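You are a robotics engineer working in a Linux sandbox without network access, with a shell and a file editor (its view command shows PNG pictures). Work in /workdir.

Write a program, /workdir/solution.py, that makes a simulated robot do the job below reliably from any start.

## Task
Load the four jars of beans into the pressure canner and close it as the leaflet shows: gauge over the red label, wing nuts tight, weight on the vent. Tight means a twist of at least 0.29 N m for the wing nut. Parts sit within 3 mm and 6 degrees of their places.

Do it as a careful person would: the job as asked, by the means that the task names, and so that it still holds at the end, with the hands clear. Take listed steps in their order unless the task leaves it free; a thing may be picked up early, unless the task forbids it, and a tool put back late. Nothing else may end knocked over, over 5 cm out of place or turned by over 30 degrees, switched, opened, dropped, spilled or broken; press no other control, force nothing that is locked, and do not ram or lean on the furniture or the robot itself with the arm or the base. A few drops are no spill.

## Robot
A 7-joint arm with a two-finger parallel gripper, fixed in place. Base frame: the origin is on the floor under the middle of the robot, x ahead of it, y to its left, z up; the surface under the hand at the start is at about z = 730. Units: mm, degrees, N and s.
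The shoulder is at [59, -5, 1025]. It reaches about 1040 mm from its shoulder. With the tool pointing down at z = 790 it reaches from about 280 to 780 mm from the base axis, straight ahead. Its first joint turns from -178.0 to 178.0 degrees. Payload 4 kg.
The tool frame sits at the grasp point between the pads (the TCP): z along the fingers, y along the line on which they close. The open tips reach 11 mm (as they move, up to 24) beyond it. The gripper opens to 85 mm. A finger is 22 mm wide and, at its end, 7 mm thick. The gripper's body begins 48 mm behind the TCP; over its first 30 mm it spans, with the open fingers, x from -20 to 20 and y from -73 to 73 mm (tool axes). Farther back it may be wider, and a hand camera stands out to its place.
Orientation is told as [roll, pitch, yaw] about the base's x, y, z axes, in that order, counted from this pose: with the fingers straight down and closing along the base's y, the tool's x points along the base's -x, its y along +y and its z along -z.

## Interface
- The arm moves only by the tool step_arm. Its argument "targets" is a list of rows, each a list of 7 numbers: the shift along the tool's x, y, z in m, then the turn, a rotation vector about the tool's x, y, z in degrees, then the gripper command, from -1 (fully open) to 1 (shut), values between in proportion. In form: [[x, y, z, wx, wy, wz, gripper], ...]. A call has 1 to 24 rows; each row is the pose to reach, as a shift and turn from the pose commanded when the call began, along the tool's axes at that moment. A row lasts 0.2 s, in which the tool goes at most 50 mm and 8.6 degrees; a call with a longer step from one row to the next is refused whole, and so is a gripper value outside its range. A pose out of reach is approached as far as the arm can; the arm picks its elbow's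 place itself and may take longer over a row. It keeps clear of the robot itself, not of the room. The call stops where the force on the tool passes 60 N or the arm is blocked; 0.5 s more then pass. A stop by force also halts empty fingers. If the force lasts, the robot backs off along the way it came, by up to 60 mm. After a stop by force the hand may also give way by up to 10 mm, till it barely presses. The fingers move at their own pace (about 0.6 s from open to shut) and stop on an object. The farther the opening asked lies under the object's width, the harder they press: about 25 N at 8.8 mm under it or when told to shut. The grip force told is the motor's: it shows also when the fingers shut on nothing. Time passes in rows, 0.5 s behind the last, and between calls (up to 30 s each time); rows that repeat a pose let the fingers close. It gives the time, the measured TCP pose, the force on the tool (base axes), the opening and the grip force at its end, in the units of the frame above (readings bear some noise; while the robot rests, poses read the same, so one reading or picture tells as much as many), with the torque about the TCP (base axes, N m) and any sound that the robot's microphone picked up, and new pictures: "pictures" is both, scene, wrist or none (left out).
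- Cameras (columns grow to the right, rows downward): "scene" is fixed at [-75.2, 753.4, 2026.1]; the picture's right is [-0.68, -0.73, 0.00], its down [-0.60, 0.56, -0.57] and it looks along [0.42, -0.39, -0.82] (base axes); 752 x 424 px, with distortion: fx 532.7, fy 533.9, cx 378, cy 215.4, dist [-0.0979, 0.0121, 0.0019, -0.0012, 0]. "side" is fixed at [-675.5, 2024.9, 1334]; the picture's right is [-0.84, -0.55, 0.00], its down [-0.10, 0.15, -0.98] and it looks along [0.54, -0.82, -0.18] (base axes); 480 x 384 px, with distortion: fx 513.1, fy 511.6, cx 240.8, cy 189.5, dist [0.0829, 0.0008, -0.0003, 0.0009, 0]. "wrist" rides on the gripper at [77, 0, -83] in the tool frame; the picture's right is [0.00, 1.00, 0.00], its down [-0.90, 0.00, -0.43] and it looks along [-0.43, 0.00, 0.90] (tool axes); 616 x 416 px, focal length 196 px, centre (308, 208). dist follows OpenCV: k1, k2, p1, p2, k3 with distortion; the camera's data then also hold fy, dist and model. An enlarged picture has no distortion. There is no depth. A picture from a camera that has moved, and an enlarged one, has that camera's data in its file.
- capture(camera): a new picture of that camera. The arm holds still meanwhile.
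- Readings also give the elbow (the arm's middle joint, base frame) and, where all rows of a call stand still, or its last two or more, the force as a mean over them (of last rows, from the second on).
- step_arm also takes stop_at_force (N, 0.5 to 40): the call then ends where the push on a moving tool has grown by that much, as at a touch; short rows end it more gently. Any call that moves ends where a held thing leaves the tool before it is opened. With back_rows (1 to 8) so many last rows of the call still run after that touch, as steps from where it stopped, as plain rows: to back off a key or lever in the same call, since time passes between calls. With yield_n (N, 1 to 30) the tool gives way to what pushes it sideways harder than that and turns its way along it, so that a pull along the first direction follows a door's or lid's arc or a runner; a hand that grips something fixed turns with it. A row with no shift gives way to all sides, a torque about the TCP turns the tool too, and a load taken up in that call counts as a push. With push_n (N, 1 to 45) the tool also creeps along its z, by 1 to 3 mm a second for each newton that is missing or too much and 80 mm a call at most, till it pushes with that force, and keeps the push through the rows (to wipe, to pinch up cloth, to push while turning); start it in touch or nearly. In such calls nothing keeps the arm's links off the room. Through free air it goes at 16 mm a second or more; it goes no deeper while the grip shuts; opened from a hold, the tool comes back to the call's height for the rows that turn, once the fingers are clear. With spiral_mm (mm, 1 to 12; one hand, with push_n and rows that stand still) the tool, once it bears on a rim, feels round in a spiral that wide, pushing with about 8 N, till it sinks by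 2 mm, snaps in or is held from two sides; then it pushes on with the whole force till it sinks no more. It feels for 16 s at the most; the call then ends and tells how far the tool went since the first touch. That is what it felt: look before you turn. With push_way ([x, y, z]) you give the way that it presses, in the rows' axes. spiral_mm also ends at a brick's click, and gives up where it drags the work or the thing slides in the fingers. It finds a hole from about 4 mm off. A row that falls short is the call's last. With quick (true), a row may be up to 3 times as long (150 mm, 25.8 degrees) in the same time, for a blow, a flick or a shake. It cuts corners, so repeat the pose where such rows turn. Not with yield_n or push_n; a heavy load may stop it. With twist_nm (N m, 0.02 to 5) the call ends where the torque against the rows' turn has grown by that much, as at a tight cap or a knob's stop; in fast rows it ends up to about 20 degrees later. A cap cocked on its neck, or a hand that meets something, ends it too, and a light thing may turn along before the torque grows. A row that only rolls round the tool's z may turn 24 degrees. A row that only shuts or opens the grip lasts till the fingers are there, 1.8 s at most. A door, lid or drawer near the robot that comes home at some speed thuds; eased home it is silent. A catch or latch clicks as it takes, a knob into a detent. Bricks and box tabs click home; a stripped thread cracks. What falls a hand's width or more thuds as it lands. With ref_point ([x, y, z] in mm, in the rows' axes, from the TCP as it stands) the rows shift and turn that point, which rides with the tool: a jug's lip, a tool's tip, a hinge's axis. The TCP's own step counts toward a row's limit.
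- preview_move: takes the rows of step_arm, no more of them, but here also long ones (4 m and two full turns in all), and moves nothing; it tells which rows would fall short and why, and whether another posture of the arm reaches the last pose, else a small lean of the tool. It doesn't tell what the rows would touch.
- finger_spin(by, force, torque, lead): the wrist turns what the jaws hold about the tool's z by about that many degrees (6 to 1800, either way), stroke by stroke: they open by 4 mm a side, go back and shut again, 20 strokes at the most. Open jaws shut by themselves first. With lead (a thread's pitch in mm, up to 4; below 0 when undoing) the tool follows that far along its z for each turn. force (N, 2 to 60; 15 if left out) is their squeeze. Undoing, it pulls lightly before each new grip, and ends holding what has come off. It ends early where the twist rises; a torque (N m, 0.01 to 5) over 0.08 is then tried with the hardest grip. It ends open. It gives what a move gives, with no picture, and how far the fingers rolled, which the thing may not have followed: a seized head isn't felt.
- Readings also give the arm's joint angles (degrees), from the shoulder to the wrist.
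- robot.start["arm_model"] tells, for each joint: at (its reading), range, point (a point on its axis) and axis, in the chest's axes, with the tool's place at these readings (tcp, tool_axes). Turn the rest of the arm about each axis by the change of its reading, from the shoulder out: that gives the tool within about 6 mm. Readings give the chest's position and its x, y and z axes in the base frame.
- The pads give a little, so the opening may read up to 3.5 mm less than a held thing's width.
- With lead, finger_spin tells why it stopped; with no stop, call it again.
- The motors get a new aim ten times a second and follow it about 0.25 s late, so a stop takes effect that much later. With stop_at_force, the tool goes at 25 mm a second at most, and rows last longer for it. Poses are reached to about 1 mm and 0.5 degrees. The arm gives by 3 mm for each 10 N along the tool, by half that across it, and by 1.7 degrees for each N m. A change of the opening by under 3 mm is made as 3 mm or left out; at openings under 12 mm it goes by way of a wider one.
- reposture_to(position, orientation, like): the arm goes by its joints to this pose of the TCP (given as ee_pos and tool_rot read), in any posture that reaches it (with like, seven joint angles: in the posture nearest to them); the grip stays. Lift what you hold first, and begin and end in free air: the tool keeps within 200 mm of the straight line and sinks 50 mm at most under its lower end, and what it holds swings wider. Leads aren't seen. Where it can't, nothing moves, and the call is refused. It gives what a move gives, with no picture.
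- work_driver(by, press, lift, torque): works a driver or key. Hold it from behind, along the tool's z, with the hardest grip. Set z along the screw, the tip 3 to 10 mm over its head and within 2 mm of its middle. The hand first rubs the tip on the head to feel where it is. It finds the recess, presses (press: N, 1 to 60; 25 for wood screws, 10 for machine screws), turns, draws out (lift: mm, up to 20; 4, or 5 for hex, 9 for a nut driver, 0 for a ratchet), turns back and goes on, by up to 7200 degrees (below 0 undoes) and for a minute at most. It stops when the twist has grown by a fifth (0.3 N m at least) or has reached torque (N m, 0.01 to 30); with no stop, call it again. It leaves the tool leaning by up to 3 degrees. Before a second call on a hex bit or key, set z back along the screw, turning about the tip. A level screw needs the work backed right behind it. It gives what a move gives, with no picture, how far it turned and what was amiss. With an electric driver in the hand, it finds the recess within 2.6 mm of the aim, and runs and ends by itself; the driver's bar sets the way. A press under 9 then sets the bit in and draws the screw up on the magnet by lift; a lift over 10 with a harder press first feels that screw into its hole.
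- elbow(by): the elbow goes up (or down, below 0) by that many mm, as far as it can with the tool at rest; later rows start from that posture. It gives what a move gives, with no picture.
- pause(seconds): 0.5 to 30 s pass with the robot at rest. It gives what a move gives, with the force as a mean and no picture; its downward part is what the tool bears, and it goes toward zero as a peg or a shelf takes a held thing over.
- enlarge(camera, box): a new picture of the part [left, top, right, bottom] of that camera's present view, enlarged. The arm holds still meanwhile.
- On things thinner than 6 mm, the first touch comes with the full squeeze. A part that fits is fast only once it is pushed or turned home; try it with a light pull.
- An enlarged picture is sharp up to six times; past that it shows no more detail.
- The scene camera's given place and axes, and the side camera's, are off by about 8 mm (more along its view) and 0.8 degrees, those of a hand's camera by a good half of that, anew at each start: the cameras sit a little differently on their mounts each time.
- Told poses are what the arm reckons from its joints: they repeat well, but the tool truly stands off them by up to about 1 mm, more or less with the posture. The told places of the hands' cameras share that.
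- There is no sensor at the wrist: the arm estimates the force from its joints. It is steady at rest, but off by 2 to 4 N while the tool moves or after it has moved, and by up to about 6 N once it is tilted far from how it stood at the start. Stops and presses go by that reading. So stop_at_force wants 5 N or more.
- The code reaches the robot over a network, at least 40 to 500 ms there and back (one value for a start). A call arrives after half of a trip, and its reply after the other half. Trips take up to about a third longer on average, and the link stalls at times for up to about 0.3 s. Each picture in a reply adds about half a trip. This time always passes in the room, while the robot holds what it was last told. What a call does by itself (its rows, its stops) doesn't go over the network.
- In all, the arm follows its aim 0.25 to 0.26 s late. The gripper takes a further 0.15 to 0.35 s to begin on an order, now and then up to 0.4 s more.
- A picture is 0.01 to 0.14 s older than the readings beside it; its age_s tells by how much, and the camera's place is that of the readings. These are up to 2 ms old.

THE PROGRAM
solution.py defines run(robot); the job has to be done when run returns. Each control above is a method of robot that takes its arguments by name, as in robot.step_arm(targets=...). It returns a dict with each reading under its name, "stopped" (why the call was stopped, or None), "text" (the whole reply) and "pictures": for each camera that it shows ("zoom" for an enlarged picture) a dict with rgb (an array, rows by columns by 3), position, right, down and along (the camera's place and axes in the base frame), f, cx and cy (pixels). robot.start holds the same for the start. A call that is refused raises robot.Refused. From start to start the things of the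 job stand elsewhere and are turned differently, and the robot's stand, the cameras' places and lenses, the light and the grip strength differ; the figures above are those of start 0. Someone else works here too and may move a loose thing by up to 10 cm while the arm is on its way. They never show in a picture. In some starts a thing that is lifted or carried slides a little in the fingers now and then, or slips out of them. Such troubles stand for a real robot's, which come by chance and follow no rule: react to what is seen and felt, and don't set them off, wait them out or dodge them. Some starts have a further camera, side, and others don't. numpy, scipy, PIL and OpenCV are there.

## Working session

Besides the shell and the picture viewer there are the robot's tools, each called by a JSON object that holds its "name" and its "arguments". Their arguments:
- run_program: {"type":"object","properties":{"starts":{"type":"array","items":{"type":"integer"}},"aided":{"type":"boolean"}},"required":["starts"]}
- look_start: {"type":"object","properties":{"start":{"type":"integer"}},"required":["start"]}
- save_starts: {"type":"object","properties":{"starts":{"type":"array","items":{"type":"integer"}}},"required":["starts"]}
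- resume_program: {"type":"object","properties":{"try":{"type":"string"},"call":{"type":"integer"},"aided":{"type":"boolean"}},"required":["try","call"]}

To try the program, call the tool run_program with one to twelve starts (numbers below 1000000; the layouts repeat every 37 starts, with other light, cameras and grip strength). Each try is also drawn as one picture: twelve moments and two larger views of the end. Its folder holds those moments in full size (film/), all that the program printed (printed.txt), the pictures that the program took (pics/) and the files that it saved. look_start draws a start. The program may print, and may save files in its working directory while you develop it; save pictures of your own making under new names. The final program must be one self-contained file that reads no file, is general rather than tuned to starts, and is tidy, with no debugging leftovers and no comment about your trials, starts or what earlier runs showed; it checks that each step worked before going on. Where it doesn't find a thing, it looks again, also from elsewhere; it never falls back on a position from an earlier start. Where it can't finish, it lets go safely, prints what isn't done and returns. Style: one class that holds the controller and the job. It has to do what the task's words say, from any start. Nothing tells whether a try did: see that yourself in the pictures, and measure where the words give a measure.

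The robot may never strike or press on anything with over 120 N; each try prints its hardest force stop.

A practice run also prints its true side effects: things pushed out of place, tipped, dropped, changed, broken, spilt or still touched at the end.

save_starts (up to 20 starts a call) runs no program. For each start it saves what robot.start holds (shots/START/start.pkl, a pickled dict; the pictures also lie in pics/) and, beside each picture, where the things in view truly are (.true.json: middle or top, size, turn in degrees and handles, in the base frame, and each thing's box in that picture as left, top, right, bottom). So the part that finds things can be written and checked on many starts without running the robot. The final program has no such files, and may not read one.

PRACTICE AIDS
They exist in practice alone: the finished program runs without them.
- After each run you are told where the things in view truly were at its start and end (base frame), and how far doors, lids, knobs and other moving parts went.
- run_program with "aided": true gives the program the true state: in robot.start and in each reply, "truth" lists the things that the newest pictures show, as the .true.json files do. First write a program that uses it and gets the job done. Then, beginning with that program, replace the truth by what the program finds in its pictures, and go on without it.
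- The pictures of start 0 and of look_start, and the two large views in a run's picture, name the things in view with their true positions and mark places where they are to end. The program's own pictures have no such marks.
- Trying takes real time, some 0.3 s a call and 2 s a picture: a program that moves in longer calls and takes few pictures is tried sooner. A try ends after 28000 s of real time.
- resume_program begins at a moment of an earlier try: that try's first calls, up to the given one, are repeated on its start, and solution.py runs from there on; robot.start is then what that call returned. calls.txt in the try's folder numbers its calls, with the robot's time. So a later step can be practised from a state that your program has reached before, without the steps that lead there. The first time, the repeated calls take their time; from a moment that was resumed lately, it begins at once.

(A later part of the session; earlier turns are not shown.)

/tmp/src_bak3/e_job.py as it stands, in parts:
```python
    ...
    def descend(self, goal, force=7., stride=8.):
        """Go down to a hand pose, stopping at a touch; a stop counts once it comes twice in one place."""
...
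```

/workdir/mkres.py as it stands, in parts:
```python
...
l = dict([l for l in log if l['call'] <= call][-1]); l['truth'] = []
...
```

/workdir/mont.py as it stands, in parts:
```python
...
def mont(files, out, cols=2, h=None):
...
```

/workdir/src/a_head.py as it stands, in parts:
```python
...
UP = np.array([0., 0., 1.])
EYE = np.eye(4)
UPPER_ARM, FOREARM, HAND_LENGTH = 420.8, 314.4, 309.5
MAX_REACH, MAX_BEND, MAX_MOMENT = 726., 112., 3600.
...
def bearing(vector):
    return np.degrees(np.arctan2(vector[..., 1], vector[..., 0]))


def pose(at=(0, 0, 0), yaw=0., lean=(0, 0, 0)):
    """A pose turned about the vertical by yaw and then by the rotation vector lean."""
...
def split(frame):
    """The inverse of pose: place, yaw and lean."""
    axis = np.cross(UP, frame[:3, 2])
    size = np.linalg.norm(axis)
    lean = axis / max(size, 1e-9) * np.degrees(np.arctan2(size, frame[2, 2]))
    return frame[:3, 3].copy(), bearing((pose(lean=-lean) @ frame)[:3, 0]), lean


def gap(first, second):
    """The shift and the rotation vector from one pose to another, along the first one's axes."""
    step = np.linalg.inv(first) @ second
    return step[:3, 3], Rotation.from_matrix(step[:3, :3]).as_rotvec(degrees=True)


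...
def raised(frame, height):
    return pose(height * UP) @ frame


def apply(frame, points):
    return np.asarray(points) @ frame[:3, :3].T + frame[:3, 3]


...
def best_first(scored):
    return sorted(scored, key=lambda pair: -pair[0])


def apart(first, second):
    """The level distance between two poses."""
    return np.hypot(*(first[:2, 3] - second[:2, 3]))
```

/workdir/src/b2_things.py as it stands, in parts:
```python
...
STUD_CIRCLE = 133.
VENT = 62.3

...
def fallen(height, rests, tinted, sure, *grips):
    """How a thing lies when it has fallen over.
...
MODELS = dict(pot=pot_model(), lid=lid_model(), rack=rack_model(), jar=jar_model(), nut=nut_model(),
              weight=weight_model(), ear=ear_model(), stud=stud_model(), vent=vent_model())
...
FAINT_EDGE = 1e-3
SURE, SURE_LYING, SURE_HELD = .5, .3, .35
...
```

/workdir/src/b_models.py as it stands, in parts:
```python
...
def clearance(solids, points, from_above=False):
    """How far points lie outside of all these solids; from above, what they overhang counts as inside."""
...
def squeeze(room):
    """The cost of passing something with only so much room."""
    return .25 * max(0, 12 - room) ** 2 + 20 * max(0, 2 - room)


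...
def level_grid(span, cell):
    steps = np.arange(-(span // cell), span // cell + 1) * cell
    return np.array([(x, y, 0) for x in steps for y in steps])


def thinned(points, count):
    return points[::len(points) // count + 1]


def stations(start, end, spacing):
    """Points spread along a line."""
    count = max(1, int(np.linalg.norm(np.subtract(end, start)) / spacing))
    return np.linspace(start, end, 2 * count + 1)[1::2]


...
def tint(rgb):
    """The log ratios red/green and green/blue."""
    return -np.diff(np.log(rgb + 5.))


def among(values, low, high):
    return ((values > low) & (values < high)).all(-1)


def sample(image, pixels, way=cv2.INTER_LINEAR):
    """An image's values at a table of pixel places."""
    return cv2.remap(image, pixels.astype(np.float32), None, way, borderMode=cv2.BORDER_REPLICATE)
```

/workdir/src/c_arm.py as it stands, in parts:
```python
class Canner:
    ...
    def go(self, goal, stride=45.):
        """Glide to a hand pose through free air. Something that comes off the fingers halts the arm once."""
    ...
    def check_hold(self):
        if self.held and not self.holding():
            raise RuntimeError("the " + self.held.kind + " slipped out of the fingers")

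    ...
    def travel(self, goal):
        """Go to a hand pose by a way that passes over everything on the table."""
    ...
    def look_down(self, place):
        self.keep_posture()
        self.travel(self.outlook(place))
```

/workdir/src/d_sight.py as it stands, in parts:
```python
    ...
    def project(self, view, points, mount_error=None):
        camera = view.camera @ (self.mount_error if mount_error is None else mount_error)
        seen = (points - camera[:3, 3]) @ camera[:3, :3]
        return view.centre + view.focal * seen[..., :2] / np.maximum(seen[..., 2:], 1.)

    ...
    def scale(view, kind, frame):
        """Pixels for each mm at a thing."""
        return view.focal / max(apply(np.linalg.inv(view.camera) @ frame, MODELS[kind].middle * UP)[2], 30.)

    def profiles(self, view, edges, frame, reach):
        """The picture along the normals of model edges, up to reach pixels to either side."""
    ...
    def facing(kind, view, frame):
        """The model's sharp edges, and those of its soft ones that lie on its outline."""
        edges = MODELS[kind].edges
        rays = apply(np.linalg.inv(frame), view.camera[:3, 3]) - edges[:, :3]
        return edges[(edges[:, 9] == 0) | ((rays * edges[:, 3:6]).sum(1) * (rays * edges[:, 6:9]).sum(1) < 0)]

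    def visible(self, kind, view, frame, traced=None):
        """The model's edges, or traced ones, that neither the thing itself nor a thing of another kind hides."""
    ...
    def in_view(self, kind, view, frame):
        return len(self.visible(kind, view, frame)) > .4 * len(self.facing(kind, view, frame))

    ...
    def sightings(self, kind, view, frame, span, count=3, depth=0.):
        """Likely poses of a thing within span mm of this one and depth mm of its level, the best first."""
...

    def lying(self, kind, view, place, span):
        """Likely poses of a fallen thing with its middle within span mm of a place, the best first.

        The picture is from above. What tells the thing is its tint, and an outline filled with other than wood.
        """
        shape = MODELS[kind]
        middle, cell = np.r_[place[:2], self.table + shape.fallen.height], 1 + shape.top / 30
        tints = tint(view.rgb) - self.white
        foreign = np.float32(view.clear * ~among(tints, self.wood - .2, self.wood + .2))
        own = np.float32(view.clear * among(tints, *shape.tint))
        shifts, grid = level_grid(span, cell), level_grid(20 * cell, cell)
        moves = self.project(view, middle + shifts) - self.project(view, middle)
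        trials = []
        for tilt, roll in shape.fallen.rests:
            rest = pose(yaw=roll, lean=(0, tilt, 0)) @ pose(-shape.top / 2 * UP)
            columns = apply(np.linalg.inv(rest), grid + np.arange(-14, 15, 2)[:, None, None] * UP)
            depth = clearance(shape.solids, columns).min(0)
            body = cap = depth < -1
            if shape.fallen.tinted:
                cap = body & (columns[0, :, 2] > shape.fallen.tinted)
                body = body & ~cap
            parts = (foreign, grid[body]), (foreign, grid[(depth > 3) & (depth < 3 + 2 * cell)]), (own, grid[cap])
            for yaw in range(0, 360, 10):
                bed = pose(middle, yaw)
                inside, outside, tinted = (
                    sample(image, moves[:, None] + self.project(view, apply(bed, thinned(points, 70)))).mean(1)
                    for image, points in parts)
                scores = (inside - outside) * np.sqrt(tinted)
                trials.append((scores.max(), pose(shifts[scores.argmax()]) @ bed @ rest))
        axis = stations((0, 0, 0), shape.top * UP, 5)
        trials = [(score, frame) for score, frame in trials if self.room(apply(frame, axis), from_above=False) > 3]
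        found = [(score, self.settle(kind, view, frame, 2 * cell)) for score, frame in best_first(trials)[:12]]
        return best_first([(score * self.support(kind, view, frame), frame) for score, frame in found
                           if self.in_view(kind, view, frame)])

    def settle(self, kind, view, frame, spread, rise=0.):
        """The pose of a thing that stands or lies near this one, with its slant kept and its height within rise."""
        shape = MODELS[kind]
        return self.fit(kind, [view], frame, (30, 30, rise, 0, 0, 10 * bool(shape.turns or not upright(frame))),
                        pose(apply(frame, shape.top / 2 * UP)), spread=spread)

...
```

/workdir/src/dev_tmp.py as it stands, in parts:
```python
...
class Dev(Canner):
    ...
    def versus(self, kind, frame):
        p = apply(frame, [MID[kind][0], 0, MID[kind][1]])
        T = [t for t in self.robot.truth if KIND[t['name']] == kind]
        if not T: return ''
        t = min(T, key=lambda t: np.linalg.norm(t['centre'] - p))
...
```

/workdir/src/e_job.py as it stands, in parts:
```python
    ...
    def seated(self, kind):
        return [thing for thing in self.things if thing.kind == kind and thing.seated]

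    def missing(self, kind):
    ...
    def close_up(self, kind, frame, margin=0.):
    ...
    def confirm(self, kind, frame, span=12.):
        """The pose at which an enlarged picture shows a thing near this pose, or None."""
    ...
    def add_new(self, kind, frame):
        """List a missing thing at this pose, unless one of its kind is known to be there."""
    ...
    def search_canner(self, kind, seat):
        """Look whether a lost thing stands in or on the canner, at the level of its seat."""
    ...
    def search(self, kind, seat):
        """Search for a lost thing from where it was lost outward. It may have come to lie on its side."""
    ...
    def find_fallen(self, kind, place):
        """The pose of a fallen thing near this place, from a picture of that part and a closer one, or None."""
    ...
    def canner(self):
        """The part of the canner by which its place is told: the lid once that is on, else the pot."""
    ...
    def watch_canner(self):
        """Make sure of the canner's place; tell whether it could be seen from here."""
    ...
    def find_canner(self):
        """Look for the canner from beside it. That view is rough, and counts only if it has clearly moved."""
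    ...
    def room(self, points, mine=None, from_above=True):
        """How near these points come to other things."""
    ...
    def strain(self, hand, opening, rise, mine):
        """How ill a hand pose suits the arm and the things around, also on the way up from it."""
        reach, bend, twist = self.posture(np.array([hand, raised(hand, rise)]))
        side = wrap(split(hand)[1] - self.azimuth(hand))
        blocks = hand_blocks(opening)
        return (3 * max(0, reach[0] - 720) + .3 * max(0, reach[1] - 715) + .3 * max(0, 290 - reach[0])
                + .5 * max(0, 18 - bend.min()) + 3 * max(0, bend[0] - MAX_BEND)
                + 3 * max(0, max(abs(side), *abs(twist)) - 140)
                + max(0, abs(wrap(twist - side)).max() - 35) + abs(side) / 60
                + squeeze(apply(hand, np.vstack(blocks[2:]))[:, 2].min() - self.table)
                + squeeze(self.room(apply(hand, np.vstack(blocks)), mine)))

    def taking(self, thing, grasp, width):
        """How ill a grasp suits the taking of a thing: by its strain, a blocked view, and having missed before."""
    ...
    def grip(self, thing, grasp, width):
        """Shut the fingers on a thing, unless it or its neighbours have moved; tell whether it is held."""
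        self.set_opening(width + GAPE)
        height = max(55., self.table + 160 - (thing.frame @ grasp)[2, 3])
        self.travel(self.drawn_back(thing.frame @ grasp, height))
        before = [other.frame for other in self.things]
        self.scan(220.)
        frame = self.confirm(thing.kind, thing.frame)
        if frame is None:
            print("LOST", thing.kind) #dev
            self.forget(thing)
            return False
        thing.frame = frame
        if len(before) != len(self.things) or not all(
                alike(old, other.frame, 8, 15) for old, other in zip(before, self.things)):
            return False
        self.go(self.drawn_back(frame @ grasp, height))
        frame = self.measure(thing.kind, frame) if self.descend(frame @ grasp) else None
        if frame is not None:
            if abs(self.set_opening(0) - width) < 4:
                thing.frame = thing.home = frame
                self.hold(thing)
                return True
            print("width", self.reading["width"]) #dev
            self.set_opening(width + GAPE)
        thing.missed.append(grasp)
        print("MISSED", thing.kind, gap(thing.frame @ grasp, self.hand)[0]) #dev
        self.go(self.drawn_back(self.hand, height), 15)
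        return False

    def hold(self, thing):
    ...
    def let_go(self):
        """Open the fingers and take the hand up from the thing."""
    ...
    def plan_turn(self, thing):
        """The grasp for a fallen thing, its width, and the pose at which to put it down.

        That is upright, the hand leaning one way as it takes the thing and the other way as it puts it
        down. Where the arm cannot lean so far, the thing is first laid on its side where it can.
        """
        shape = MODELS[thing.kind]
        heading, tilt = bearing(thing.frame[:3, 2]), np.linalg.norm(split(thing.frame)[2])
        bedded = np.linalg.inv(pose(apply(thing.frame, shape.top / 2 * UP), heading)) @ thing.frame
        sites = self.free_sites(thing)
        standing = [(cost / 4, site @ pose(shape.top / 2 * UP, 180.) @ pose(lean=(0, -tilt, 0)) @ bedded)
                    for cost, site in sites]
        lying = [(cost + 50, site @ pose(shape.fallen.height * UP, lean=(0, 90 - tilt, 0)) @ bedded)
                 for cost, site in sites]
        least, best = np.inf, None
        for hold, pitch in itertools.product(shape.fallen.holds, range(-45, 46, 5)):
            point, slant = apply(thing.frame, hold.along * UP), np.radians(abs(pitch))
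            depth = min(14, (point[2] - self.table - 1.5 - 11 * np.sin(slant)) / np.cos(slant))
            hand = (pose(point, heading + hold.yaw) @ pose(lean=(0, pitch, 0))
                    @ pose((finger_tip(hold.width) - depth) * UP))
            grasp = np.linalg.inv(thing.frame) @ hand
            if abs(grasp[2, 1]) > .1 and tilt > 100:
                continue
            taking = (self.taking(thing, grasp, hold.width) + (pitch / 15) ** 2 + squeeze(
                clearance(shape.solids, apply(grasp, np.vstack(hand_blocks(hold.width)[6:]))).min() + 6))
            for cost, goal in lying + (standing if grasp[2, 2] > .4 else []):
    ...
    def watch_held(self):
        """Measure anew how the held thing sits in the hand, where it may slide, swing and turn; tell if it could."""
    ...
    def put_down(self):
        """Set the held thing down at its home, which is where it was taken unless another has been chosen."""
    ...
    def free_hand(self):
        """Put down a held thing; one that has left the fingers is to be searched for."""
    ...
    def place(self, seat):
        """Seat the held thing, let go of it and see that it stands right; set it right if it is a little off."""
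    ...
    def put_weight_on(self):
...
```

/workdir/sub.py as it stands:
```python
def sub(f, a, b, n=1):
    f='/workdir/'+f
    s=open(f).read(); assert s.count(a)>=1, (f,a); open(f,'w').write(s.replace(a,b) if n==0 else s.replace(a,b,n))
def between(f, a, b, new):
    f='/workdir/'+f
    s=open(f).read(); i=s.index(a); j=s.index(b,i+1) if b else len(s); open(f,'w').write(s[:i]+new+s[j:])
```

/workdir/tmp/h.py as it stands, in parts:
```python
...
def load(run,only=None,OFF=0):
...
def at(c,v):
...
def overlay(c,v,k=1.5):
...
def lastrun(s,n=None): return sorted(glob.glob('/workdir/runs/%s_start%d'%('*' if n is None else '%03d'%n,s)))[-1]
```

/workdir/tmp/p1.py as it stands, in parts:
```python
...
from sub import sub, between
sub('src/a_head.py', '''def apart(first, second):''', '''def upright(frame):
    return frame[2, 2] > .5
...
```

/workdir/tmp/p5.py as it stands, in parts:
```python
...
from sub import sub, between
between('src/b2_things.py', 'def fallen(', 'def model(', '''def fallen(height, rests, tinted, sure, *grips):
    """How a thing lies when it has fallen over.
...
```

View /workdir/runs/048_start59/film.png

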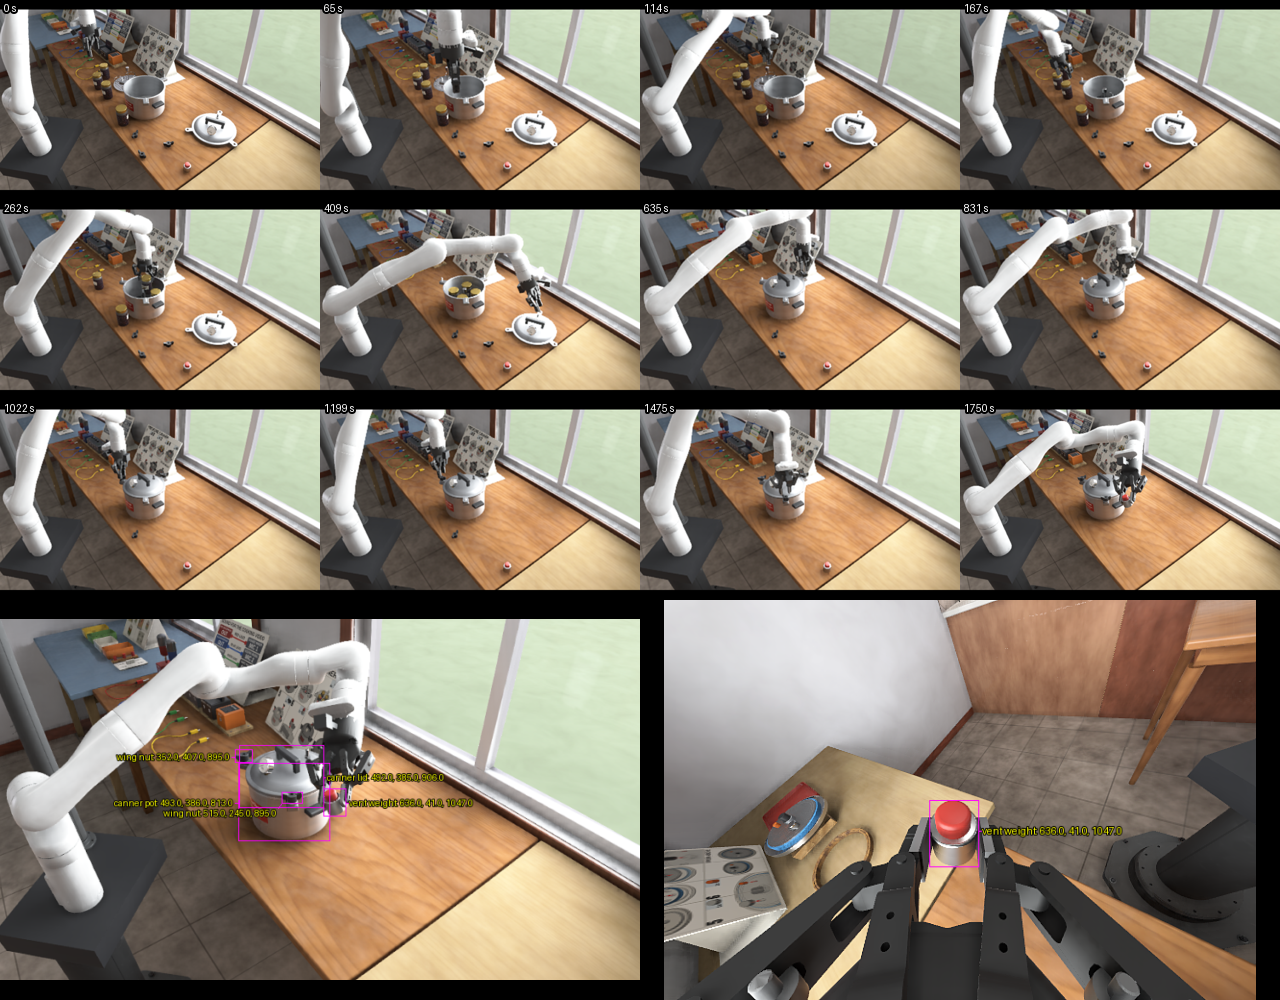

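```bash
cd /workdir; grep -H "slipped out" runs/0[34]*/dev.txt | grep MISHAP | sed 's/runs.//; s/.dev.txt://; s/MISHAP the //; s/slipped out of the fingers//; s/stopped in//; s/: the held.*//' | tr -s ' ' | tail -40 | paste - - ; sed -n '768,783p' runs/048_start56/calls.txt | tr '\n' ';'; cd tmp; cat > t34.py <<'E'
from h import *
c,V,T=load(lastrun(56,48),lambda l:775<l['call']<792)
ims=[]
for v in V:
    print(v.log['call'],v.tag[:50],*split(v.hand),[(t['centre'],t['yaw'],t['tilt']) for t in v.log['truth'] if 'weight' in t['name']])
    ims.append(overlay(c,v,1.))
at(c,V[2]); print(c.canner().frame[:3,3],split(c.canner().frame)[1], c.held and split(c.held.frame))
mont(ims[:6],'a.png',2)
E
python3 t34.py
```

```text
033_start10 87 jar [ 210.7 545.8 1037.6] row 6	034_start15 265 nut [ 476.5 220.2 1016. ] row 8
034_start16 713 weight [ 498.6 281.2 1020.4] row 11	034_start19 617 nut [471.7 285.7 791.4] row 9
042_start10 203 jar [408.7 357.9 984.8] row 4	042_start16 270 nut [ 539.5 120.7 1016.4] row 4
042_start16 429 nut [318.1 290.1 792.9] row 10	042_start37 862 weight [ 375.3 -272.1 1024.4] row 8
042_start37 884 weight [ 543.3 -104. 1021.3] row 5	042_start37 935 weight [698.7 0.3 901.6] row 5
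043_start37 183 jar [435.4 504.5 983.9] row 4	043_start37 240 jar [ 514.5 527.3 1035.5] row 9
043_start37 839 weight [ 533.5 -89.9 1020. ] row 9	043_start39 576 nut [ 548.6 187.8 1016.2] row 7
043_start41 128 jar [ 93. 568.6 1030.2] row 6	043_start42 690 weight [689.1 20.7 800.8] None
043_start42 720 weight [661.8 149.2 787.3] row 8	047_start51 139 jar [422.4 300. 865.8] row 11
047_start51 371 lid [ 615.2 -238.5 831.2] row 10	048_start51 352 lid [ 613.2 -239.1 1005.3] row 14
048_start56 305 nut [ 734.6 277.6 1016.5] row 11	048_start56 780 weight [598.2 508.9 960.8] row 7
048_start57 254 lid [716.5 155.9 834.5] row 11	048_start59 727 weight [728.4 -10.2 952.4] row 6
048_start61 67 rack [ 270.5 685.4 1057.5] row 6	048_start62 63 rack [594.9 555.7 962.4] row 3
768 1557.7 s enlarge;769 1559.1 s step_arm;770 1559.2 s enlarge;771 1562.0 s step_arm;772 1562.1 s enlarge;773 1564.5 s step_arm;774 1567.8 s step_arm;775 1568.5 s step_arm;776 1568.6 s enlarge;777 1568.7 s enlarge;778 1570.2 s step_arm;779 1570.2 s enlarge;780 1572.1 s step_arm;781 1574.3 s step_arm;782 1576.0 s step_arm;783 1577.6 s step_arm;776 close_up watch_held aim_at_post seat_held place [ 575.41  483.71 1004.74] 48.19135299471451 [ 11.58 -10.98   0.  ] [([579.0, 485.0, 994.0], 115.0, 0)]
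777 close_up watch_canner aim_at_post seat_held place [ 575.38  483.62 1004.65] 48.18257589656772 [ 11.58 -10.97   0.  ] [([579.0, 485.0, 994.0], 115.0, 0)]
779 close_up aim_at_post seat_held place bring [575.79 483.9  965.12] 48.10115068151776 [ 11.99 -10.89   0.  ] [([580.0, 485.0, 954.0], 115.0, 0)]
784 close_up watch_canner search_canner search fetch [ 526.36  434.37 1094.95] 43.20289035806969 [ 14.11 -15.13   0.  ] [([582.0, 493.0, 913.0], 143.0, 87)]
785 close_up search_canner search fetch bring [ 526.27  434.29 1094.79] 43.19765891370057 [ 14.06 -15.09   0.  ] [([582.0, 493.0, 913.0], 143.0, 87)]
787 scan search fetch bring persist [ 516.91  443.89 1096.18] 44.13131489206899 [ 14.31 -14.89   0.  ] [([582.0, 493.0, 913.0], 143.0, 87)]
788 find_fallen search fetch bring persist [ 517.04  443.73 1096.19] 44.11272376370895 [ 14.32 -14.86   0.  ] [([582.0, 493.0, 913.0], 143.0, 87)]
790 scan search fetch bring persist [ 356.62  513.31 1096.05] 60.16223392293627 [ 17.69 -10.46   0.  ] [([582.0, 493.0, 913.0], 143.0, 87)]
791 find_fallen search fetch bring persist [ 356.94  513.32 1095.87] 60.14039430179606 [ 17.69 -10.43   0.  ] [([582.0, 493.0, 913.0], 143.0, 87)]
[559.67 466.75 868.22] 48.0557201616511 (array([577.77, 487.11, 934.42]), np.float64(32.78351776261961), array([ 0.18, -0.04,  0.  ]))
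```

View /workdir/tmp/a.png

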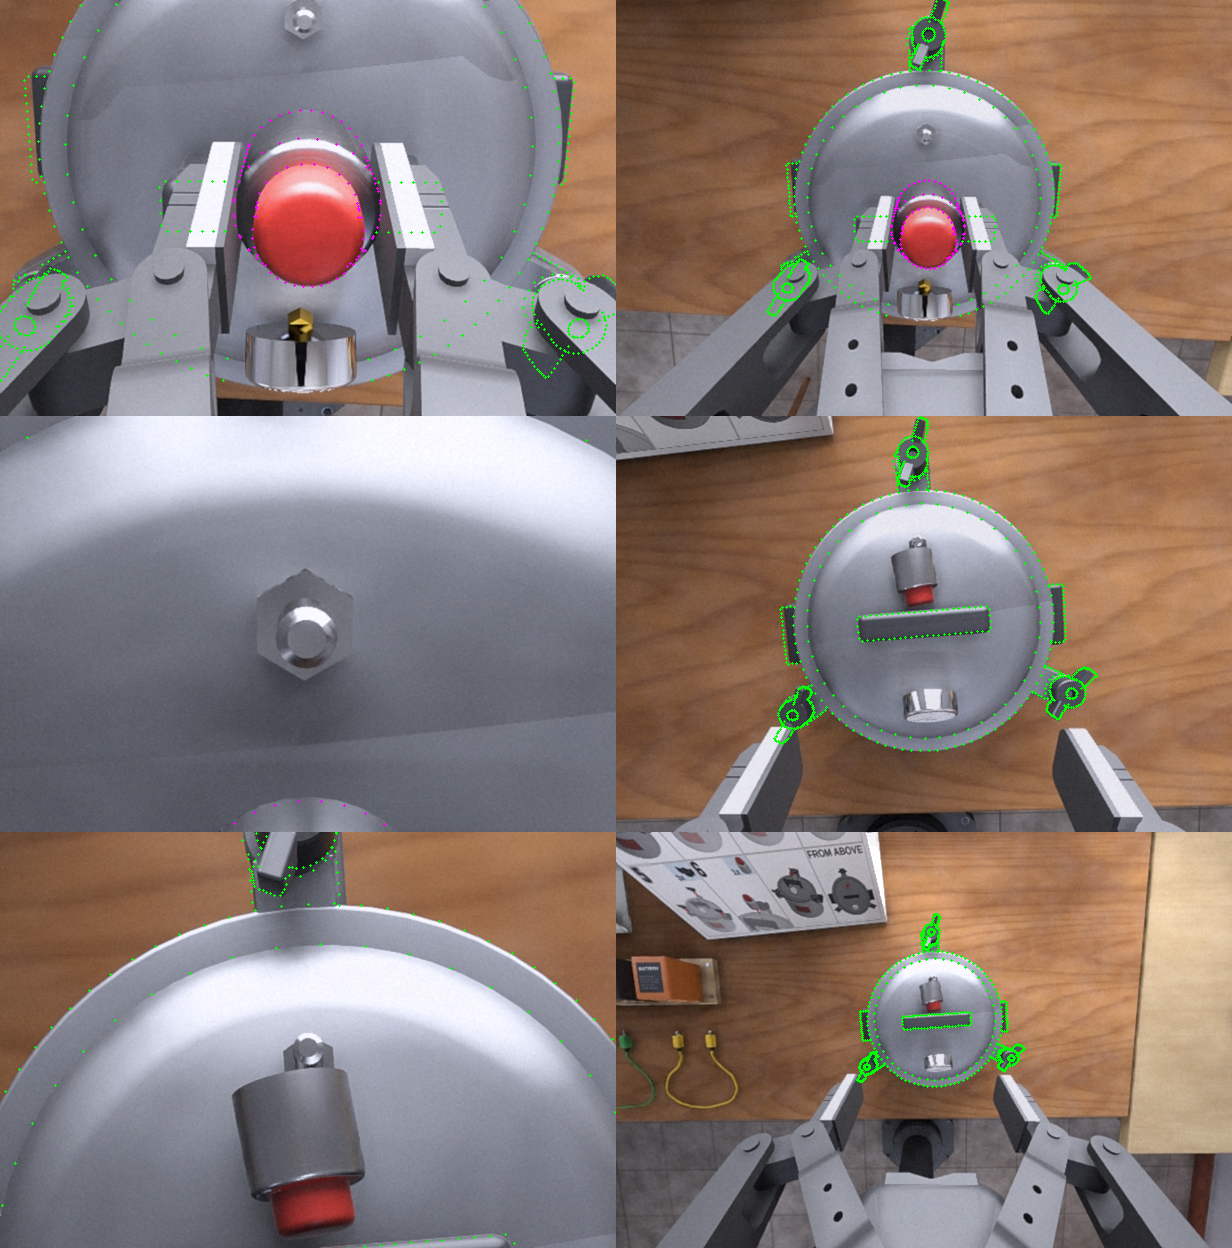

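```bash
cd /workdir; cp -r src /tmp/src_bak8; cat mkres.py; grep -n "#dev" src/d_sight.py; sed -n '/def search_canner/,/def canner/p;/def stand_up/,/def fetch/p;/def put_down/,/# -----/p' src/e_job.py; grep -n "\.home" src/*.py | grep -v "dev_" | cut -c1-150
```

```text
"usage: mkres.py run call body.py -> solution.py that resumes with the state logged at/before that call"
import sys, json, glob, subprocess, pickle
run, call, body = sys.argv[1], int(sys.argv[2]), sys.argv[3]
d = sorted(glob.glob('/workdir/runs/%s*' % run), key=len)[0]
log = json.load(open(d + '/log.json'))
l = dict([l for l in log if l['call'] <= call][-1]); l['truth'] = []
w = json.load(open(d + '/pics/000_wrist.json'))
s = pickle.load(open('/workdir/shots/0/start.pkl', 'rb'))
dev = open('/workdir/src/dev_run.py').read()
dev = dev.replace("c = Dev.__new__(Dev); c.log = []; c.__init__(Spy(robot))", "c = resumed(robot)").replace("c.work()", "experiment(c)")
dev += '''
STATE = json.loads(%r)
def resumed(robot):
    c = Dev.__new__(Dev); c.log = []; c.robot = Spy(robot); c.reading = {}; c.held = None; c.grasp = EYE; c.last_lost = None; c.offsets = STATE.get("offsets", [[.65,.6,-.7]])
    c.note(robot.start); S = STATE
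    robot.start.setdefault('pictures', {})
    robot.start['pictures']['wrist'] = dict(rgb=np.zeros((416, 616, 3)), f=%r, cx=%r, cy=%r)
    c.shoulder = np.array([60., 0, 1025]); c.table = S['table']
    for k in ('mount', 'mount_error', 'white', 'wood'): setattr(c, k, np.array(S[k]))
    if 'offsets' not in S:
        m = c.mount.copy(); c.mount[:3,3] = CAMERA_PLACE
    c.things = [SimpleNamespace(kind=t['kind'], frame=np.array(t['frame']), seated=t['seated'], home=np.array(t["frame"]), missed=[], width=c.reading['width']) for t in S['things']]
    c.opening = c.reading['width']
    for t, a in zip(c.things, S['things']):
        if a['held']: c.held = t; c.grasp = np.linalg.inv(t.frame) @ c.hand; c.opening = 0
    return c
''' % (json.dumps(l), w['f'], w['cx'], w['cy'])
open('/workdir/src/dev_tmp.py', 'w').write(dev + open(body).read())
subprocess.run(['sh', '/workdir/mk.sh', 'dev_tmp'])
    def search_canner(self, kind, seat):
        """Look whether a lost thing stands in or on the canner, at the level of its seat."""
        self.look_down(self.canner().frame[:3, 3])
        if not self.watch_canner():
            self.find_canner()
        frame = self.canner().frame @ seat
        span = 140. if kind == "jar" else 8.
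        for support, found in self.sightings(kind, self.close_up(kind, frame, span), frame, span, 5, 7):
            if support > SURE and (kind != "jar" or apart(found, self.canner().frame) < 80):
                self.add_new(kind, found)

    def search(self, kind, seat):
        """Search for a lost thing from where it was lost outward. It may have come to lie on its side."""
        self.set_opening(85)
        if apart(self.last_lost, self.canner().frame) < 170:
            self.search_canner(kind, seat)
        centre = self.canner().frame[:3, 3]
        steps = np.arange(-420, 421, 140)
        for shift in sorted(itertools.product(steps, steps), key=np.linalg.norm):
            place = np.r_[self.last_lost[:2, 3] + shift, self.table]
            if self.missing(kind) and 240 < self.radius(pose(place)) < 950:
                beside = centre + max(200, apart(pose(place), pose(centre))) * toward(bearing(place - centre))
                self.look_down(beside)
                self.scan()
                if self.missing(kind) and MODELS[kind].fallen:
                    self.add_new(kind, self.find_fallen(kind, place))
        self.survey([kind])

    def find_fallen(self, kind, place):
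        """The pose of a fallen thing near this place, from a picture of that part and a closer one, or None."""
        shape = MODELS[kind]
        for span, least in ((80, .8 * shape.fallen.sure), (15, shape.fallen.sure)):
            found = self.lying(kind, self.snap(place, 1.4 * span + .7 * shape.top + 20), place, span)
            if found: print("  lying", kind, span, np.array([a for a, _ in found[:3]]) * 100, self.versus(kind, found[0][1])) #dev
            if not found or found[0][0] < least:
                return None
            place = apply(found[0][1], shape.top / 2 * UP)
        return found[0][1]

    def canner(self):
    def stand_up(self, thing):
        grasp, width, goal = self.plan_turn(thing)
        if self.grip(thing, grasp, width):
            thing.home = goal
            self.go(raised(self.hand, 40), 6)
            self.put_down()

    def fetch(self, kind, seat):
    def put_down(self):
        """Set the held thing down at its home, which is where it was taken unless another has been chosen."""
        thing = self.held
        for _ in range(2):
            self.watch_held()
            self.travel(raised(thing.home @ self.grasp, 30))
        self.descend(raised(thing.home @ self.grasp, -15), stride=4.)
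        print("down", *gap(thing.home, thing.frame), self.versus(thing.kind, thing.frame)) #dev
        thing.frame = thing.home
        self.let_go()

    def free_hand(self):
        """Put down a held thing; one that has left the fingers is to be searched for."""
        if self.holding():
            with contextlib.suppress(RuntimeError):
                self.put_down()
        if self.held and not self.holding():
            self.forget(self.held)
            self.held = None
        self.rise()

    # -------------------------------------------------------------- placing
src/e_job.py:337:                thing.frame = thing.home = frame
src/e_job.py:394:        known = [other.home[:2, 3] for other in self.things]
src/e_job.py:443:            thing.home = goal
src/e_job.py:508:            self.travel(raised(thing.home @ self.grasp, 30))
src/e_job.py:509:        self.descend(raised(thing.home @ self.grasp, -15), stride=4.)
src/e_job.py:510:        print("down", *gap(thing.home, thing.frame), self.versus(thing.kind, thing.frame)) #dev
src/e_job.py:511:        thing.frame = thing.home
```

```bash
cd /workdir; python3 - <<'E'
from sub import *
f='src/e_job.py'
between(f,'    def search_canner(self','    def search(self','''    def search_canner(self, kind, seat):
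        """Look whether a lost thing stands in or on the canner at the level of its seat, or has fallen on the lid."""
        self.look_down(self.canner().frame[:3, 3])
        if not self.watch_canner():
            self.find_canner()
        dome = raised(self.canner().frame, DOME)
        places = [(self.canner().frame @ seat, 140. if kind == "jar" else 8.)] + [(dome, 85.)] * len(self.seated("lid"))
        for frame, span in places:
            for support, found in self.sightings(kind, self.close_up(kind, frame, span), frame, span, 5, 7):
                if support > SURE and (span < 20 or apart(found, dome) < 85):
                    self.add_new(kind, found)
        if self.missing(kind) and self.seated("lid"):
            self.add_new(kind, self.find_fallen(kind, dome[:3, 3]))

''')
sub(f,'''            place = apply(found[0][1], shape.top / 2 * UP)
''','''            place = np.r_[apply(found[0][1], shape.top / 2 * UP)[:2], place[2]]
''')
sub(f,'''            depth = min(14, (point[2] - self.table - 1.5 - 11 * np.sin(slant)) / np.cos(slant))''','''            depth = min(14, (point[2] - bed - 1.5 - 11 * np.sin(slant)) / np.cos(slant))''')
sub(f,'''        bedded = np.linalg.inv(pose(apply(thing.frame, shape.top / 2 * UP), heading)) @ thing.frame
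''','''        middle = apply(thing.frame, shape.top / 2 * UP)
        bed, bedded = middle[2] - shape.fallen.height, np.linalg.inv(pose(middle, heading)) @ thing.frame
''')
sub(f,'''            thing.home = goal
            self.go(raised(self.hand, 40), 6)
            self.put_down()
''','''            thing.missed.append(grasp)
            self.go(raised(self.hand, 40), 6)
            self.put_down(goal)
            thing.missed = []
''')
between(f,'    def put_down(self','    def free_hand(','''    def put_down(self, place):
        """Set the held thing down at this pose and let go of it."""
        thing = self.held
        for _ in range(2):
            self.watch_held()
            self.travel(raised(place @ self.grasp, 30))
        self.descend(raised(place @ self.grasp, -15), stride=4.)
        print("down", *gap(place, thing.frame), self.versus(thing.kind, thing.frame)) #dev
        thing.frame = place
        self.let_go()

''')
sub(f,'''"""Put down a held thing; one that has left the fingers is to be searched for."""''','''"""Put a held thing back where it was taken; one that has left the fingers is to be searched for."""''')
sub(f,'''                self.put_down()
''','''                self.put_down(self.held.home)
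''')
sub(f,'''                + squeeze(self.room(apply(hand, np.vstack(blocks)), mine)))
''','''                + squeeze(self.room(apply(hand, np.vstack(blocks)), mine))
                + squeeze(self.room(stations(apply(hand, HAND_LENGTH * UP), self.shoulder, 25), mine) - ARM_RADIUS))
''')
sub('src/a_head.py','UPPER_ARM, FOREARM, HAND_LENGTH = 420.8, 314.4, 309.5','UPPER_ARM, FOREARM, HAND_LENGTH, ARM_RADIUS = 420.8, 314.4, 309.5, 50.')
sub('src/b2_things.py','VENT = 62.3','VENT, DOME = 62.3, 29.')
f='src/d_sight.py'
between(f,'''        """Likely poses of a fallen thing with''','''        own = np.float32''','''        """Likely poses of a fallen thing within span mm of a place on the table or the lid, the best first.

        The picture is from above. What tells the thing is its tint, and an outline filled with other than
        what it lies on: other than wood on the table, other than smooth on the lid.
        """
        shape = MODELS[kind]
        middle, cell = place + shape.fallen.height * UP, 1 + shape.top / 30
        tints = tint(view.rgb) - self.white
        foreign = np.float32(view.clear * ~among(tints, self.wood - .2, self.wood + .2))
        if place[2] > self.table + DOME:
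            size = int(shape.fallen.height * self.scale(view, kind, pose(place))) * 2 + 1
            foreign = cv2.morphologyEx(np.float32(view.clear * (view.tensor[..., 2] > FAINT_EDGE)), cv2.MORPH_CLOSE,
                                       cv2.getStructuringElement(cv2.MORPH_ELLIPSE, (size, size)))
''')
E
grep -n "VENT" src/*.py | grep -v dev_ | cut -c1-120; cat > tmp/b1.py <<'E'
def experiment(c):
    c.things=[t for t in c.things if t.kind!='weight']; c.held=None
    c.last_lost=pose([598,509,930])
    c.put_weight_on(); c.free_hand()
    return True
E
python3 mkres.py 048_start56 785 tmp/b1.py; cd tmp; cat > t35.py <<'E'
from h import *
c,V,T=load(lastrun(56,48),lambda l:783<l['call']<789)
ims=[]
for v in V[:2]:
    at(c,v); dome=raised(c.canner().frame,DOME)
    for kind in ('weight','nut'):
        F=c.lying(kind,v,dome[:3,3],80)
        print(kind,[(round(s,2),apply(f,MODELS[kind].top/2*UP).round(),round(bearing(f[:3,2]))) for s,f in F[:3]])
        print('  standing',[(round(s,2),f[:3,3].round()) for s,f in c.sightings(kind,v,dome,85,5,7)[:3]])
    size=int(15.8*c.scale(v,'weight',dome))*2+1
    m=np.float32(v.clear*(v.tensor[...,2]>FAINT_EDGE)); k=cv2.morphologyEx(m,cv2.MORPH_CLOSE,cv2.getStructuringElement(cv2.MORPH_ELLIPSE,(size,size)))
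    ims.append(np.uint8(np.dstack([m+k]*3)*127))
mont(ims,'a.png',2,300)
E
python3 t35.py
```

```text
src/b2_things.py:4:VENT, DOME = 62.3, 29.
src/b2_things.py:62:    fittings = [solid(14, 26, 70), solid(20, 54.6, 5, VENT), solid(33, 77, out=68, at=180, length=24
src/e_job.py:778:        self.persist(self.bring, "weight", pose([VENT, 0, 35]))
1730 solution.py
weight [(np.float64(0.1), array([581., 496., 913.]), -122), (np.float64(0.06), array([578., 498., 913.]), -122), (np.float64(0.05), array([577., 499., 913.]), -121)]
  standing [(np.float64(0.54), array([532., 491., 881.])), (np.float64(0.51), array([585., 443., 891.])), (np.float64(0.49), array([530., 494., 885.]))]
nut [(np.float64(0.13), array([594., 508., 909.]), -20), (np.float64(0.12), array([589., 441., 909.]), -91), (np.float64(0.12), array([587., 443., 909.]), -163)]
  standing [(np.float64(0.41), array([529., 494., 887.])), (np.float64(0.39), array([573., 484., 886.])), (np.float64(0.39), array([573., 484., 882.]))]
weight [(np.float64(0.2), array([581., 496., 913.]), -125), (np.float64(0.2), array([581., 496., 913.]), -126), (np.float64(0.17), array([581., 496., 913.]), -126)]
  standing [(np.float64(0.32), array([567., 477., 894.])), (np.float64(0.31), array([566., 477., 897.])), (np.float64(0.28), array([567., 478., 883.]))]
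nut [(np.float64(0.16), array([585., 494., 909.]), -127), (np.float64(0.16), array([580., 498., 909.]), -125), (np.float64(0.16), array([580., 498., 909.]), -126)]
  standing [(np.float64(0.32), array([573., 484., 882.])), (np.float64(0.3), array([572., 484., 898.])), (np.float64(0.25), array([572., 484., 894.]))]
```

View /workdir/tmp/a.png

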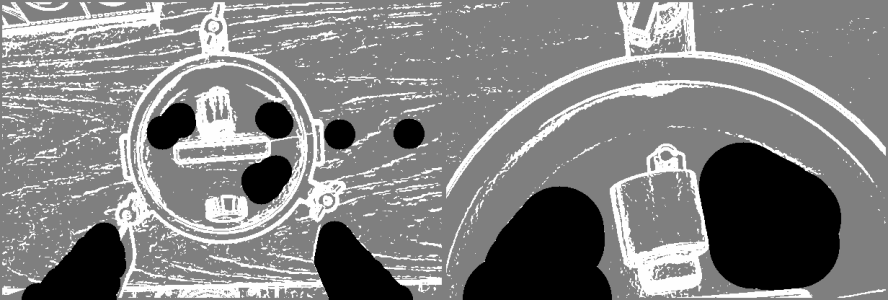

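```bash
cd /workdir; python3 - <<'E'
from sub import *
f='src/d_sight.py'
between(f,'    def lying(self','    def settle(self','''    def lying(self, kind, view, place, span):
        """Likely poses of a fallen thing within span mm of a place on the table or the lid, the best first.

        The picture is from above. What tells the thing is its tint, and on the table an outline filled with
        other than wood; on the lid, which is as grey as the thing, the outline itself.
        """
        shape = MODELS[kind]
        middle, cell = place + shape.fallen.height * UP, 1 + shape.top / 30
        tints = tint(view.rgb) - self.white
        foreign = np.float32(view.clear * ~among(tints, self.wood - .2, self.wood + .2))
        own = np.float32(view.clear * among(tints, *shape.tint))
        field = cv2.GaussianBlur(view.tensor, (0, 0), .4 * cell * self.scale(view, kind, pose(place)))
        field = field[..., :2] / (field[..., 2:] + FAINT_EDGE / 2)
        shifts, grid = level_grid(span, cell), level_grid(20 * cell, cell)
        moves = (self.project(view, middle + shifts) - self.project(view, middle))[:, None]

        def filled(image, frame, points):
            return sample(image, moves + self.project(view, apply(frame, thinned(points, 70)))).mean(1)

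        def outlined(frame):
            seen = self.profiles(view, thinned(self.visible(kind, view, frame, alone=True), 70), frame, 1.)
            across, down = seen.normals.T
            return (sample(field, moves + seen.pixels) * np.c_[across ** 2 - down ** 2, 2 * across * down]).sum(2).mean(1)

        trials = []
        for tilt, roll in shape.fallen.rests:
            rest = pose(yaw=roll, lean=(0, tilt, 0)) @ pose(-shape.top / 2 * UP)
            columns = apply(np.linalg.inv(rest), grid + np.arange(-14, 15, 2)[:, None, None] * UP)
            depth = clearance(shape.solids, columns).min(0)
            body = cap = depth < -1
            if shape.fallen.tinted:
                cap = body & (columns[0, :, 2] > shape.fallen.tinted)
                body = body & ~cap
            around = (depth > 3) & (depth < 3 + 2 * cell)
            for yaw in range(0, 360, 10):
                bed = pose(middle, yaw)
                if place[2] > self.table + DOME:
                    scores = outlined(bed @ rest)
                else:
                    scores = filled(foreign, bed, grid[body]) - filled(foreign, bed, grid[around])
                scores *= np.sqrt(filled(own, bed, grid[cap]))
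                trials.append((scores.max(), pose(shifts[scores.argmax()]) @ bed @ rest))
        axis = stations((0, 0, 0), shape.top * UP, 5)
        trials = [(score, frame) for score, frame in trials if self.room(apply(frame, axis), from_above=False) > 3]
        found = [(score, self.settle(kind, view, frame, 2 * cell)) for score, frame in best_first(trials)[:12]]
        return best_first([(score * self.support(kind, view, frame), frame) for score, frame in found
                           if self.in_view(kind, view, frame)])

''')
sub(f,'thinned(self.visible(kind, view, frame, alone=True), 70)','thinned(self.facing(kind, view, frame), 70)')
E
cd tmp; sed -i '/size=int/d; /m=np.float32/d; /ims.append/d; /^mont/d' t35.py; time python3 t35.py | sed 's/np.float64//g; s/array//g'
```

```text
weight [((0.4), ([581., 496., 913.]), -126), ((0.39), ([581., 496., 913.]), -125), ((0.3), ([560., 470., 913.]), 48)]
  standing [((0.54), ([532., 491., 881.])), ((0.51), ([585., 443., 891.])), ((0.49), ([530., 494., 885.]))]
nut [((0.33), ([537., 483., 909.]), -120), ((0.32), ([578., 447., 909.]), -142), ((0.16), ([634., 399., 909.]), 137)]
  standing [((0.41), ([529., 494., 887.])), ((0.39), ([573., 484., 886.])), ((0.39), ([573., 484., 882.]))]
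weight [((0.41), ([581., 496., 913.]), -126), ((0.39), ([581., 496., 913.]), -125), ((0.27), ([581., 496., 913.]), -126)]
  standing [((0.32), ([567., 477., 894.])), ((0.31), ([566., 477., 897.])), ((0.28), ([567., 478., 883.]))]
nut [((0.16), ([566., 516., 909.]), -35), ((0.16), ([566., 515., 909.]), -35), ((0.15), ([603., 486., 909.]), 145)]
  standing [((0.32), ([573., 484., 882.])), ((0.3), ([572., 484., 898.])), ((0.25), ([572., 484., 894.]))]
real	0m13.126s
user	0m12.564s
sys	0m1.045s
```

```bash
cd /workdir; python3 - <<'E'
from sub import *
f='src/e_job.py'
between(f,'    def search_canner(self','    def search(self','''    def search_canner(self, kind, seat):
        """Look whether a lost thing stands in or on the canner, at the level of its seat."""
        self.look_down(self.canner().frame[:3, 3])
        if not self.watch_canner():
            self.find_canner()
        frame = self.canner().frame @ seat
        span = 140. if kind == "jar" else 8.
        for support, found in self.sightings(kind, self.close_up(kind, frame, span), frame, span, 5, 7):
            if support > SURE and (kind != "jar" or apart(found, self.canner().frame) < 80):
                self.add_new(kind, found)

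    def search_lid(self, kind):
        """Look whether a lost thing stands or lies on top of the lid."""
        dome = raised(self.canner().frame, DOME)
        for support, found in self.sightings(kind, self.close_up(kind, dome, 85), dome, 85):
            if support > SURE and self.room(apply(found, [MODELS[kind].top * UP])) > 10:
                self.add_new(kind, self.confirm(kind, found))
        if self.missing(kind):
            self.add_new(kind, self.find_fallen(kind, dome[:3, 3]))

''')
sub(f,'''            self.search_canner(kind, seat)
''','''            self.search_canner(kind, seat)
            if self.missing(kind) and self.seated("lid"):
                self.search_lid(kind)
''')
f='src/d_sight.py'
sub(f,'''                if place[2] > self.table + DOME:
                    scores = outlined(bed @ rest)''','''                if on_lid:
                    scores = outlined(bed @ rest)''')
sub(f,'''        middle, cell = place + shape.fallen.height * UP, 1 + shape.top / 30
''','''        middle, cell = place + shape.fallen.height * UP, 1 + shape.top / 30
        on_lid = place[2] > self.table + DOME
''')
sub(f,'self.room(apply(frame, axis), from_above=False) > 3','self.room(apply(frame, axis), from_above=on_lid) > 3')
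sub(f,'''            across, down = seen.normals.T
            return (sample(field, moves + seen.pixels) * np.c_[across ** 2 - down ** 2, 2 * across * down]).sum(2).mean(1)''','''            across, down = seen.normals.T
            doubled = np.c_[across ** 2 - down ** 2, 2 * across * down]
            return (sample(field, moves + seen.pixels) * doubled).sum(2).mean(1)''')
E
python3 mkres.py 048_start56 785 tmp/b1.py
```

```text
1748 solution.py
```

{"name": "resume_program", "arguments": {"try": "048_start56", "call": 785, "aided": true}}

```text
start 56: the program ran to its end; ended at 1582 s after 7 calls; force stops 0; side effects: none; picture: runs/049_start56/film.png
truly, at the start (base frame, mm): canner pot middle [574.0, 478.0, 813.0], turned -42.0 degrees; jar rack middle [372.0, 693.0, 792.0], turned -24.0 degrees; bean jar middle [153.0, 642.0, 782.0], turned 31.0 degrees; bean jar middle [219.0, 551.0, 782.0], turned -39.0 degrees; bean jar middle [296.0, 507.0, 782.0], turned -23.0 degrees; bean jar middle [317.0, 392.0, 782.0], turned -175.0 degrees; canner lid middle [814.0, 254.0, 768.0], turned -157.0 degrees; vent weight middle [615.0, 145.0, 750.0], turned 76.0 degrees; wing nut middle [471.0, 286.0, 742.0], turned -5.0 degrees; wing nut middle [679.0, 69.0, 742.0], turned -1.0 degrees; wing nut middle [742.0, -1.0, 742.0], turned 66.0 degrees
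truly, at the end (base frame, mm): canner pot middle [574.0, 478.0, 813.0], turned -42.0 degrees; jar rack middle [562.0, 465.0, 798.0], turned -42.0 degrees; bean jar middle [558.0, 524.0, 796.0], turned 41.0 degrees; bean jar middle [501.0, 461.0, 796.0], turned -111.0 degrees; bean jar middle [565.0, 405.0, 796.0], turned 6.0 degrees; bean jar middle [622.0, 467.0, 796.0], turned 144.0 degrees; canner lid middle [573.0, 478.0, 906.0], turned -42.0 degrees; vent weight middle [582.0, 493.0, 913.0], turned 143.0 degrees; wing nut middle [602.0, 338.0, 895.0], turned 8.0 degrees; wing nut middle [432.0, 493.0, 895.0], turned 22.0 degrees; wing nut middle [652.0, 563.0, 895.0], turned -153.0 degrees
Traceback (most recent call last):
  File "solution.py", line 1721, in run
    try: end = 'DONE' if experiment(c) else 'FAILED ' + lines[-1]
                         ~~~~~~~~~~^^^
  File "solution.py", line 1747, in experiment
    c.put_weight_on(); c.free_hand()
    ~~~~~~~~~~~~~~~^^
  File "solution.py", line 1660, in put_weight_on
    self.persist(self.bring, "weight", pose([VENT, 0, 35]))
    ~~~~~~~~~~~~^^^^^^^^^^^^^^^^^^^^^^^^^^^^^^^^^^^^^^^^^^^
  File "solution.py", line 1629, in persist
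    return action(*arguments)
  File "solution.py", line 1525, in bring
    self.fetch(kind, seat)
    ~~~~~~~~~~^^^^^^^^^^^^
  File "solution.py", line 1344, in fetch
    self.stand_up(self.loose(kind)[0])
    ~~~~~~~~~~~~~^^^^^^^^^^^^^^^^^^^^^
  File "solution.py", line 1328, in stand_up
    grasp, width, goal = self.plan_turn(thing)
                         ~~~~~~~~~~~~~~^^^^^^^
  File "solution.py", line 1324, in plan_turn
    print("TURN", thing.kind, round(least, 1), best[1], upright(best[2]), *split(thing.frame @ best[0]), *split(best[2] @ best[0])) #dev
                                               ~~~~^^^
TypeError: 'NoneType' object is not subscriptable
 1579.7
```

```bash
cd /workdir; python3 - <<'E'
from sub import *
sub('mkres.py',"l['truth'] = []\n","""l['truth'] = []
l['homes'] = [t['frame'] for t in next(e for e in log if len(e['things']) == 11)['things']]
""")
sub('mkres.py',"    c.opening = c.reading['width']\n","""    for t, h in zip(c.things, S['homes']):
        if t.seated: t.home = np.array(h)
    c.opening = c.reading['width']
""")
E
python3 mkres.py 048_start56 785 tmp/b1.py
```

```text
1750 solution.py
```

{"name": "resume_program", "arguments": {"try": "048_start56", "call": 785, "aided": true}}

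```text
start 56: the program ran to its end; ended at 3368 s after 1084 calls; force stops 0; side effects: cn weight on the floor; picture: runs/050_start56/film.png
truly, at the start (base frame, mm): canner pot middle [574.0, 478.0, 813.0], turned -42.0 degrees; jar rack middle [372.0, 693.0, 792.0], turned -24.0 degrees; bean jar middle [153.0, 642.0, 782.0], turned 31.0 degrees; bean jar middle [219.0, 551.0, 782.0], turned -39.0 degrees; bean jar middle [296.0, 507.0, 782.0], turned -23.0 degrees; bean jar middle [317.0, 392.0, 782.0], turned -175.0 degrees; canner lid middle [814.0, 254.0, 768.0], turned -157.0 degrees; vent weight middle [615.0, 145.0, 750.0], turned 76.0 degrees; wing nut middle [471.0, 286.0, 742.0], turned -5.0 degrees; wing nut middle [679.0, 69.0, 742.0], turned -1.0 degrees; wing nut middle [742.0, -1.0, 742.0], turned 66.0 degrees
truly, at the end (base frame, mm): canner pot middle [574.0, 478.0, 813.0], turned -42.0 degrees; canner lid middle [573.0, 478.0, 906.0], turned -42.0 degrees; vent weight middle [196.0, 175.0, 20.0], turned -96.0 degrees; wing nut middle [602.0, 338.0, 895.0], turned 8.0 degrees; wing nut middle [432.0, 493.0, 895.0], turned 22.0 degrees; wing nut middle [652.0, 563.0, 895.0], turned -153.0 degrees
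FAILED not found: weight 3368.0
```

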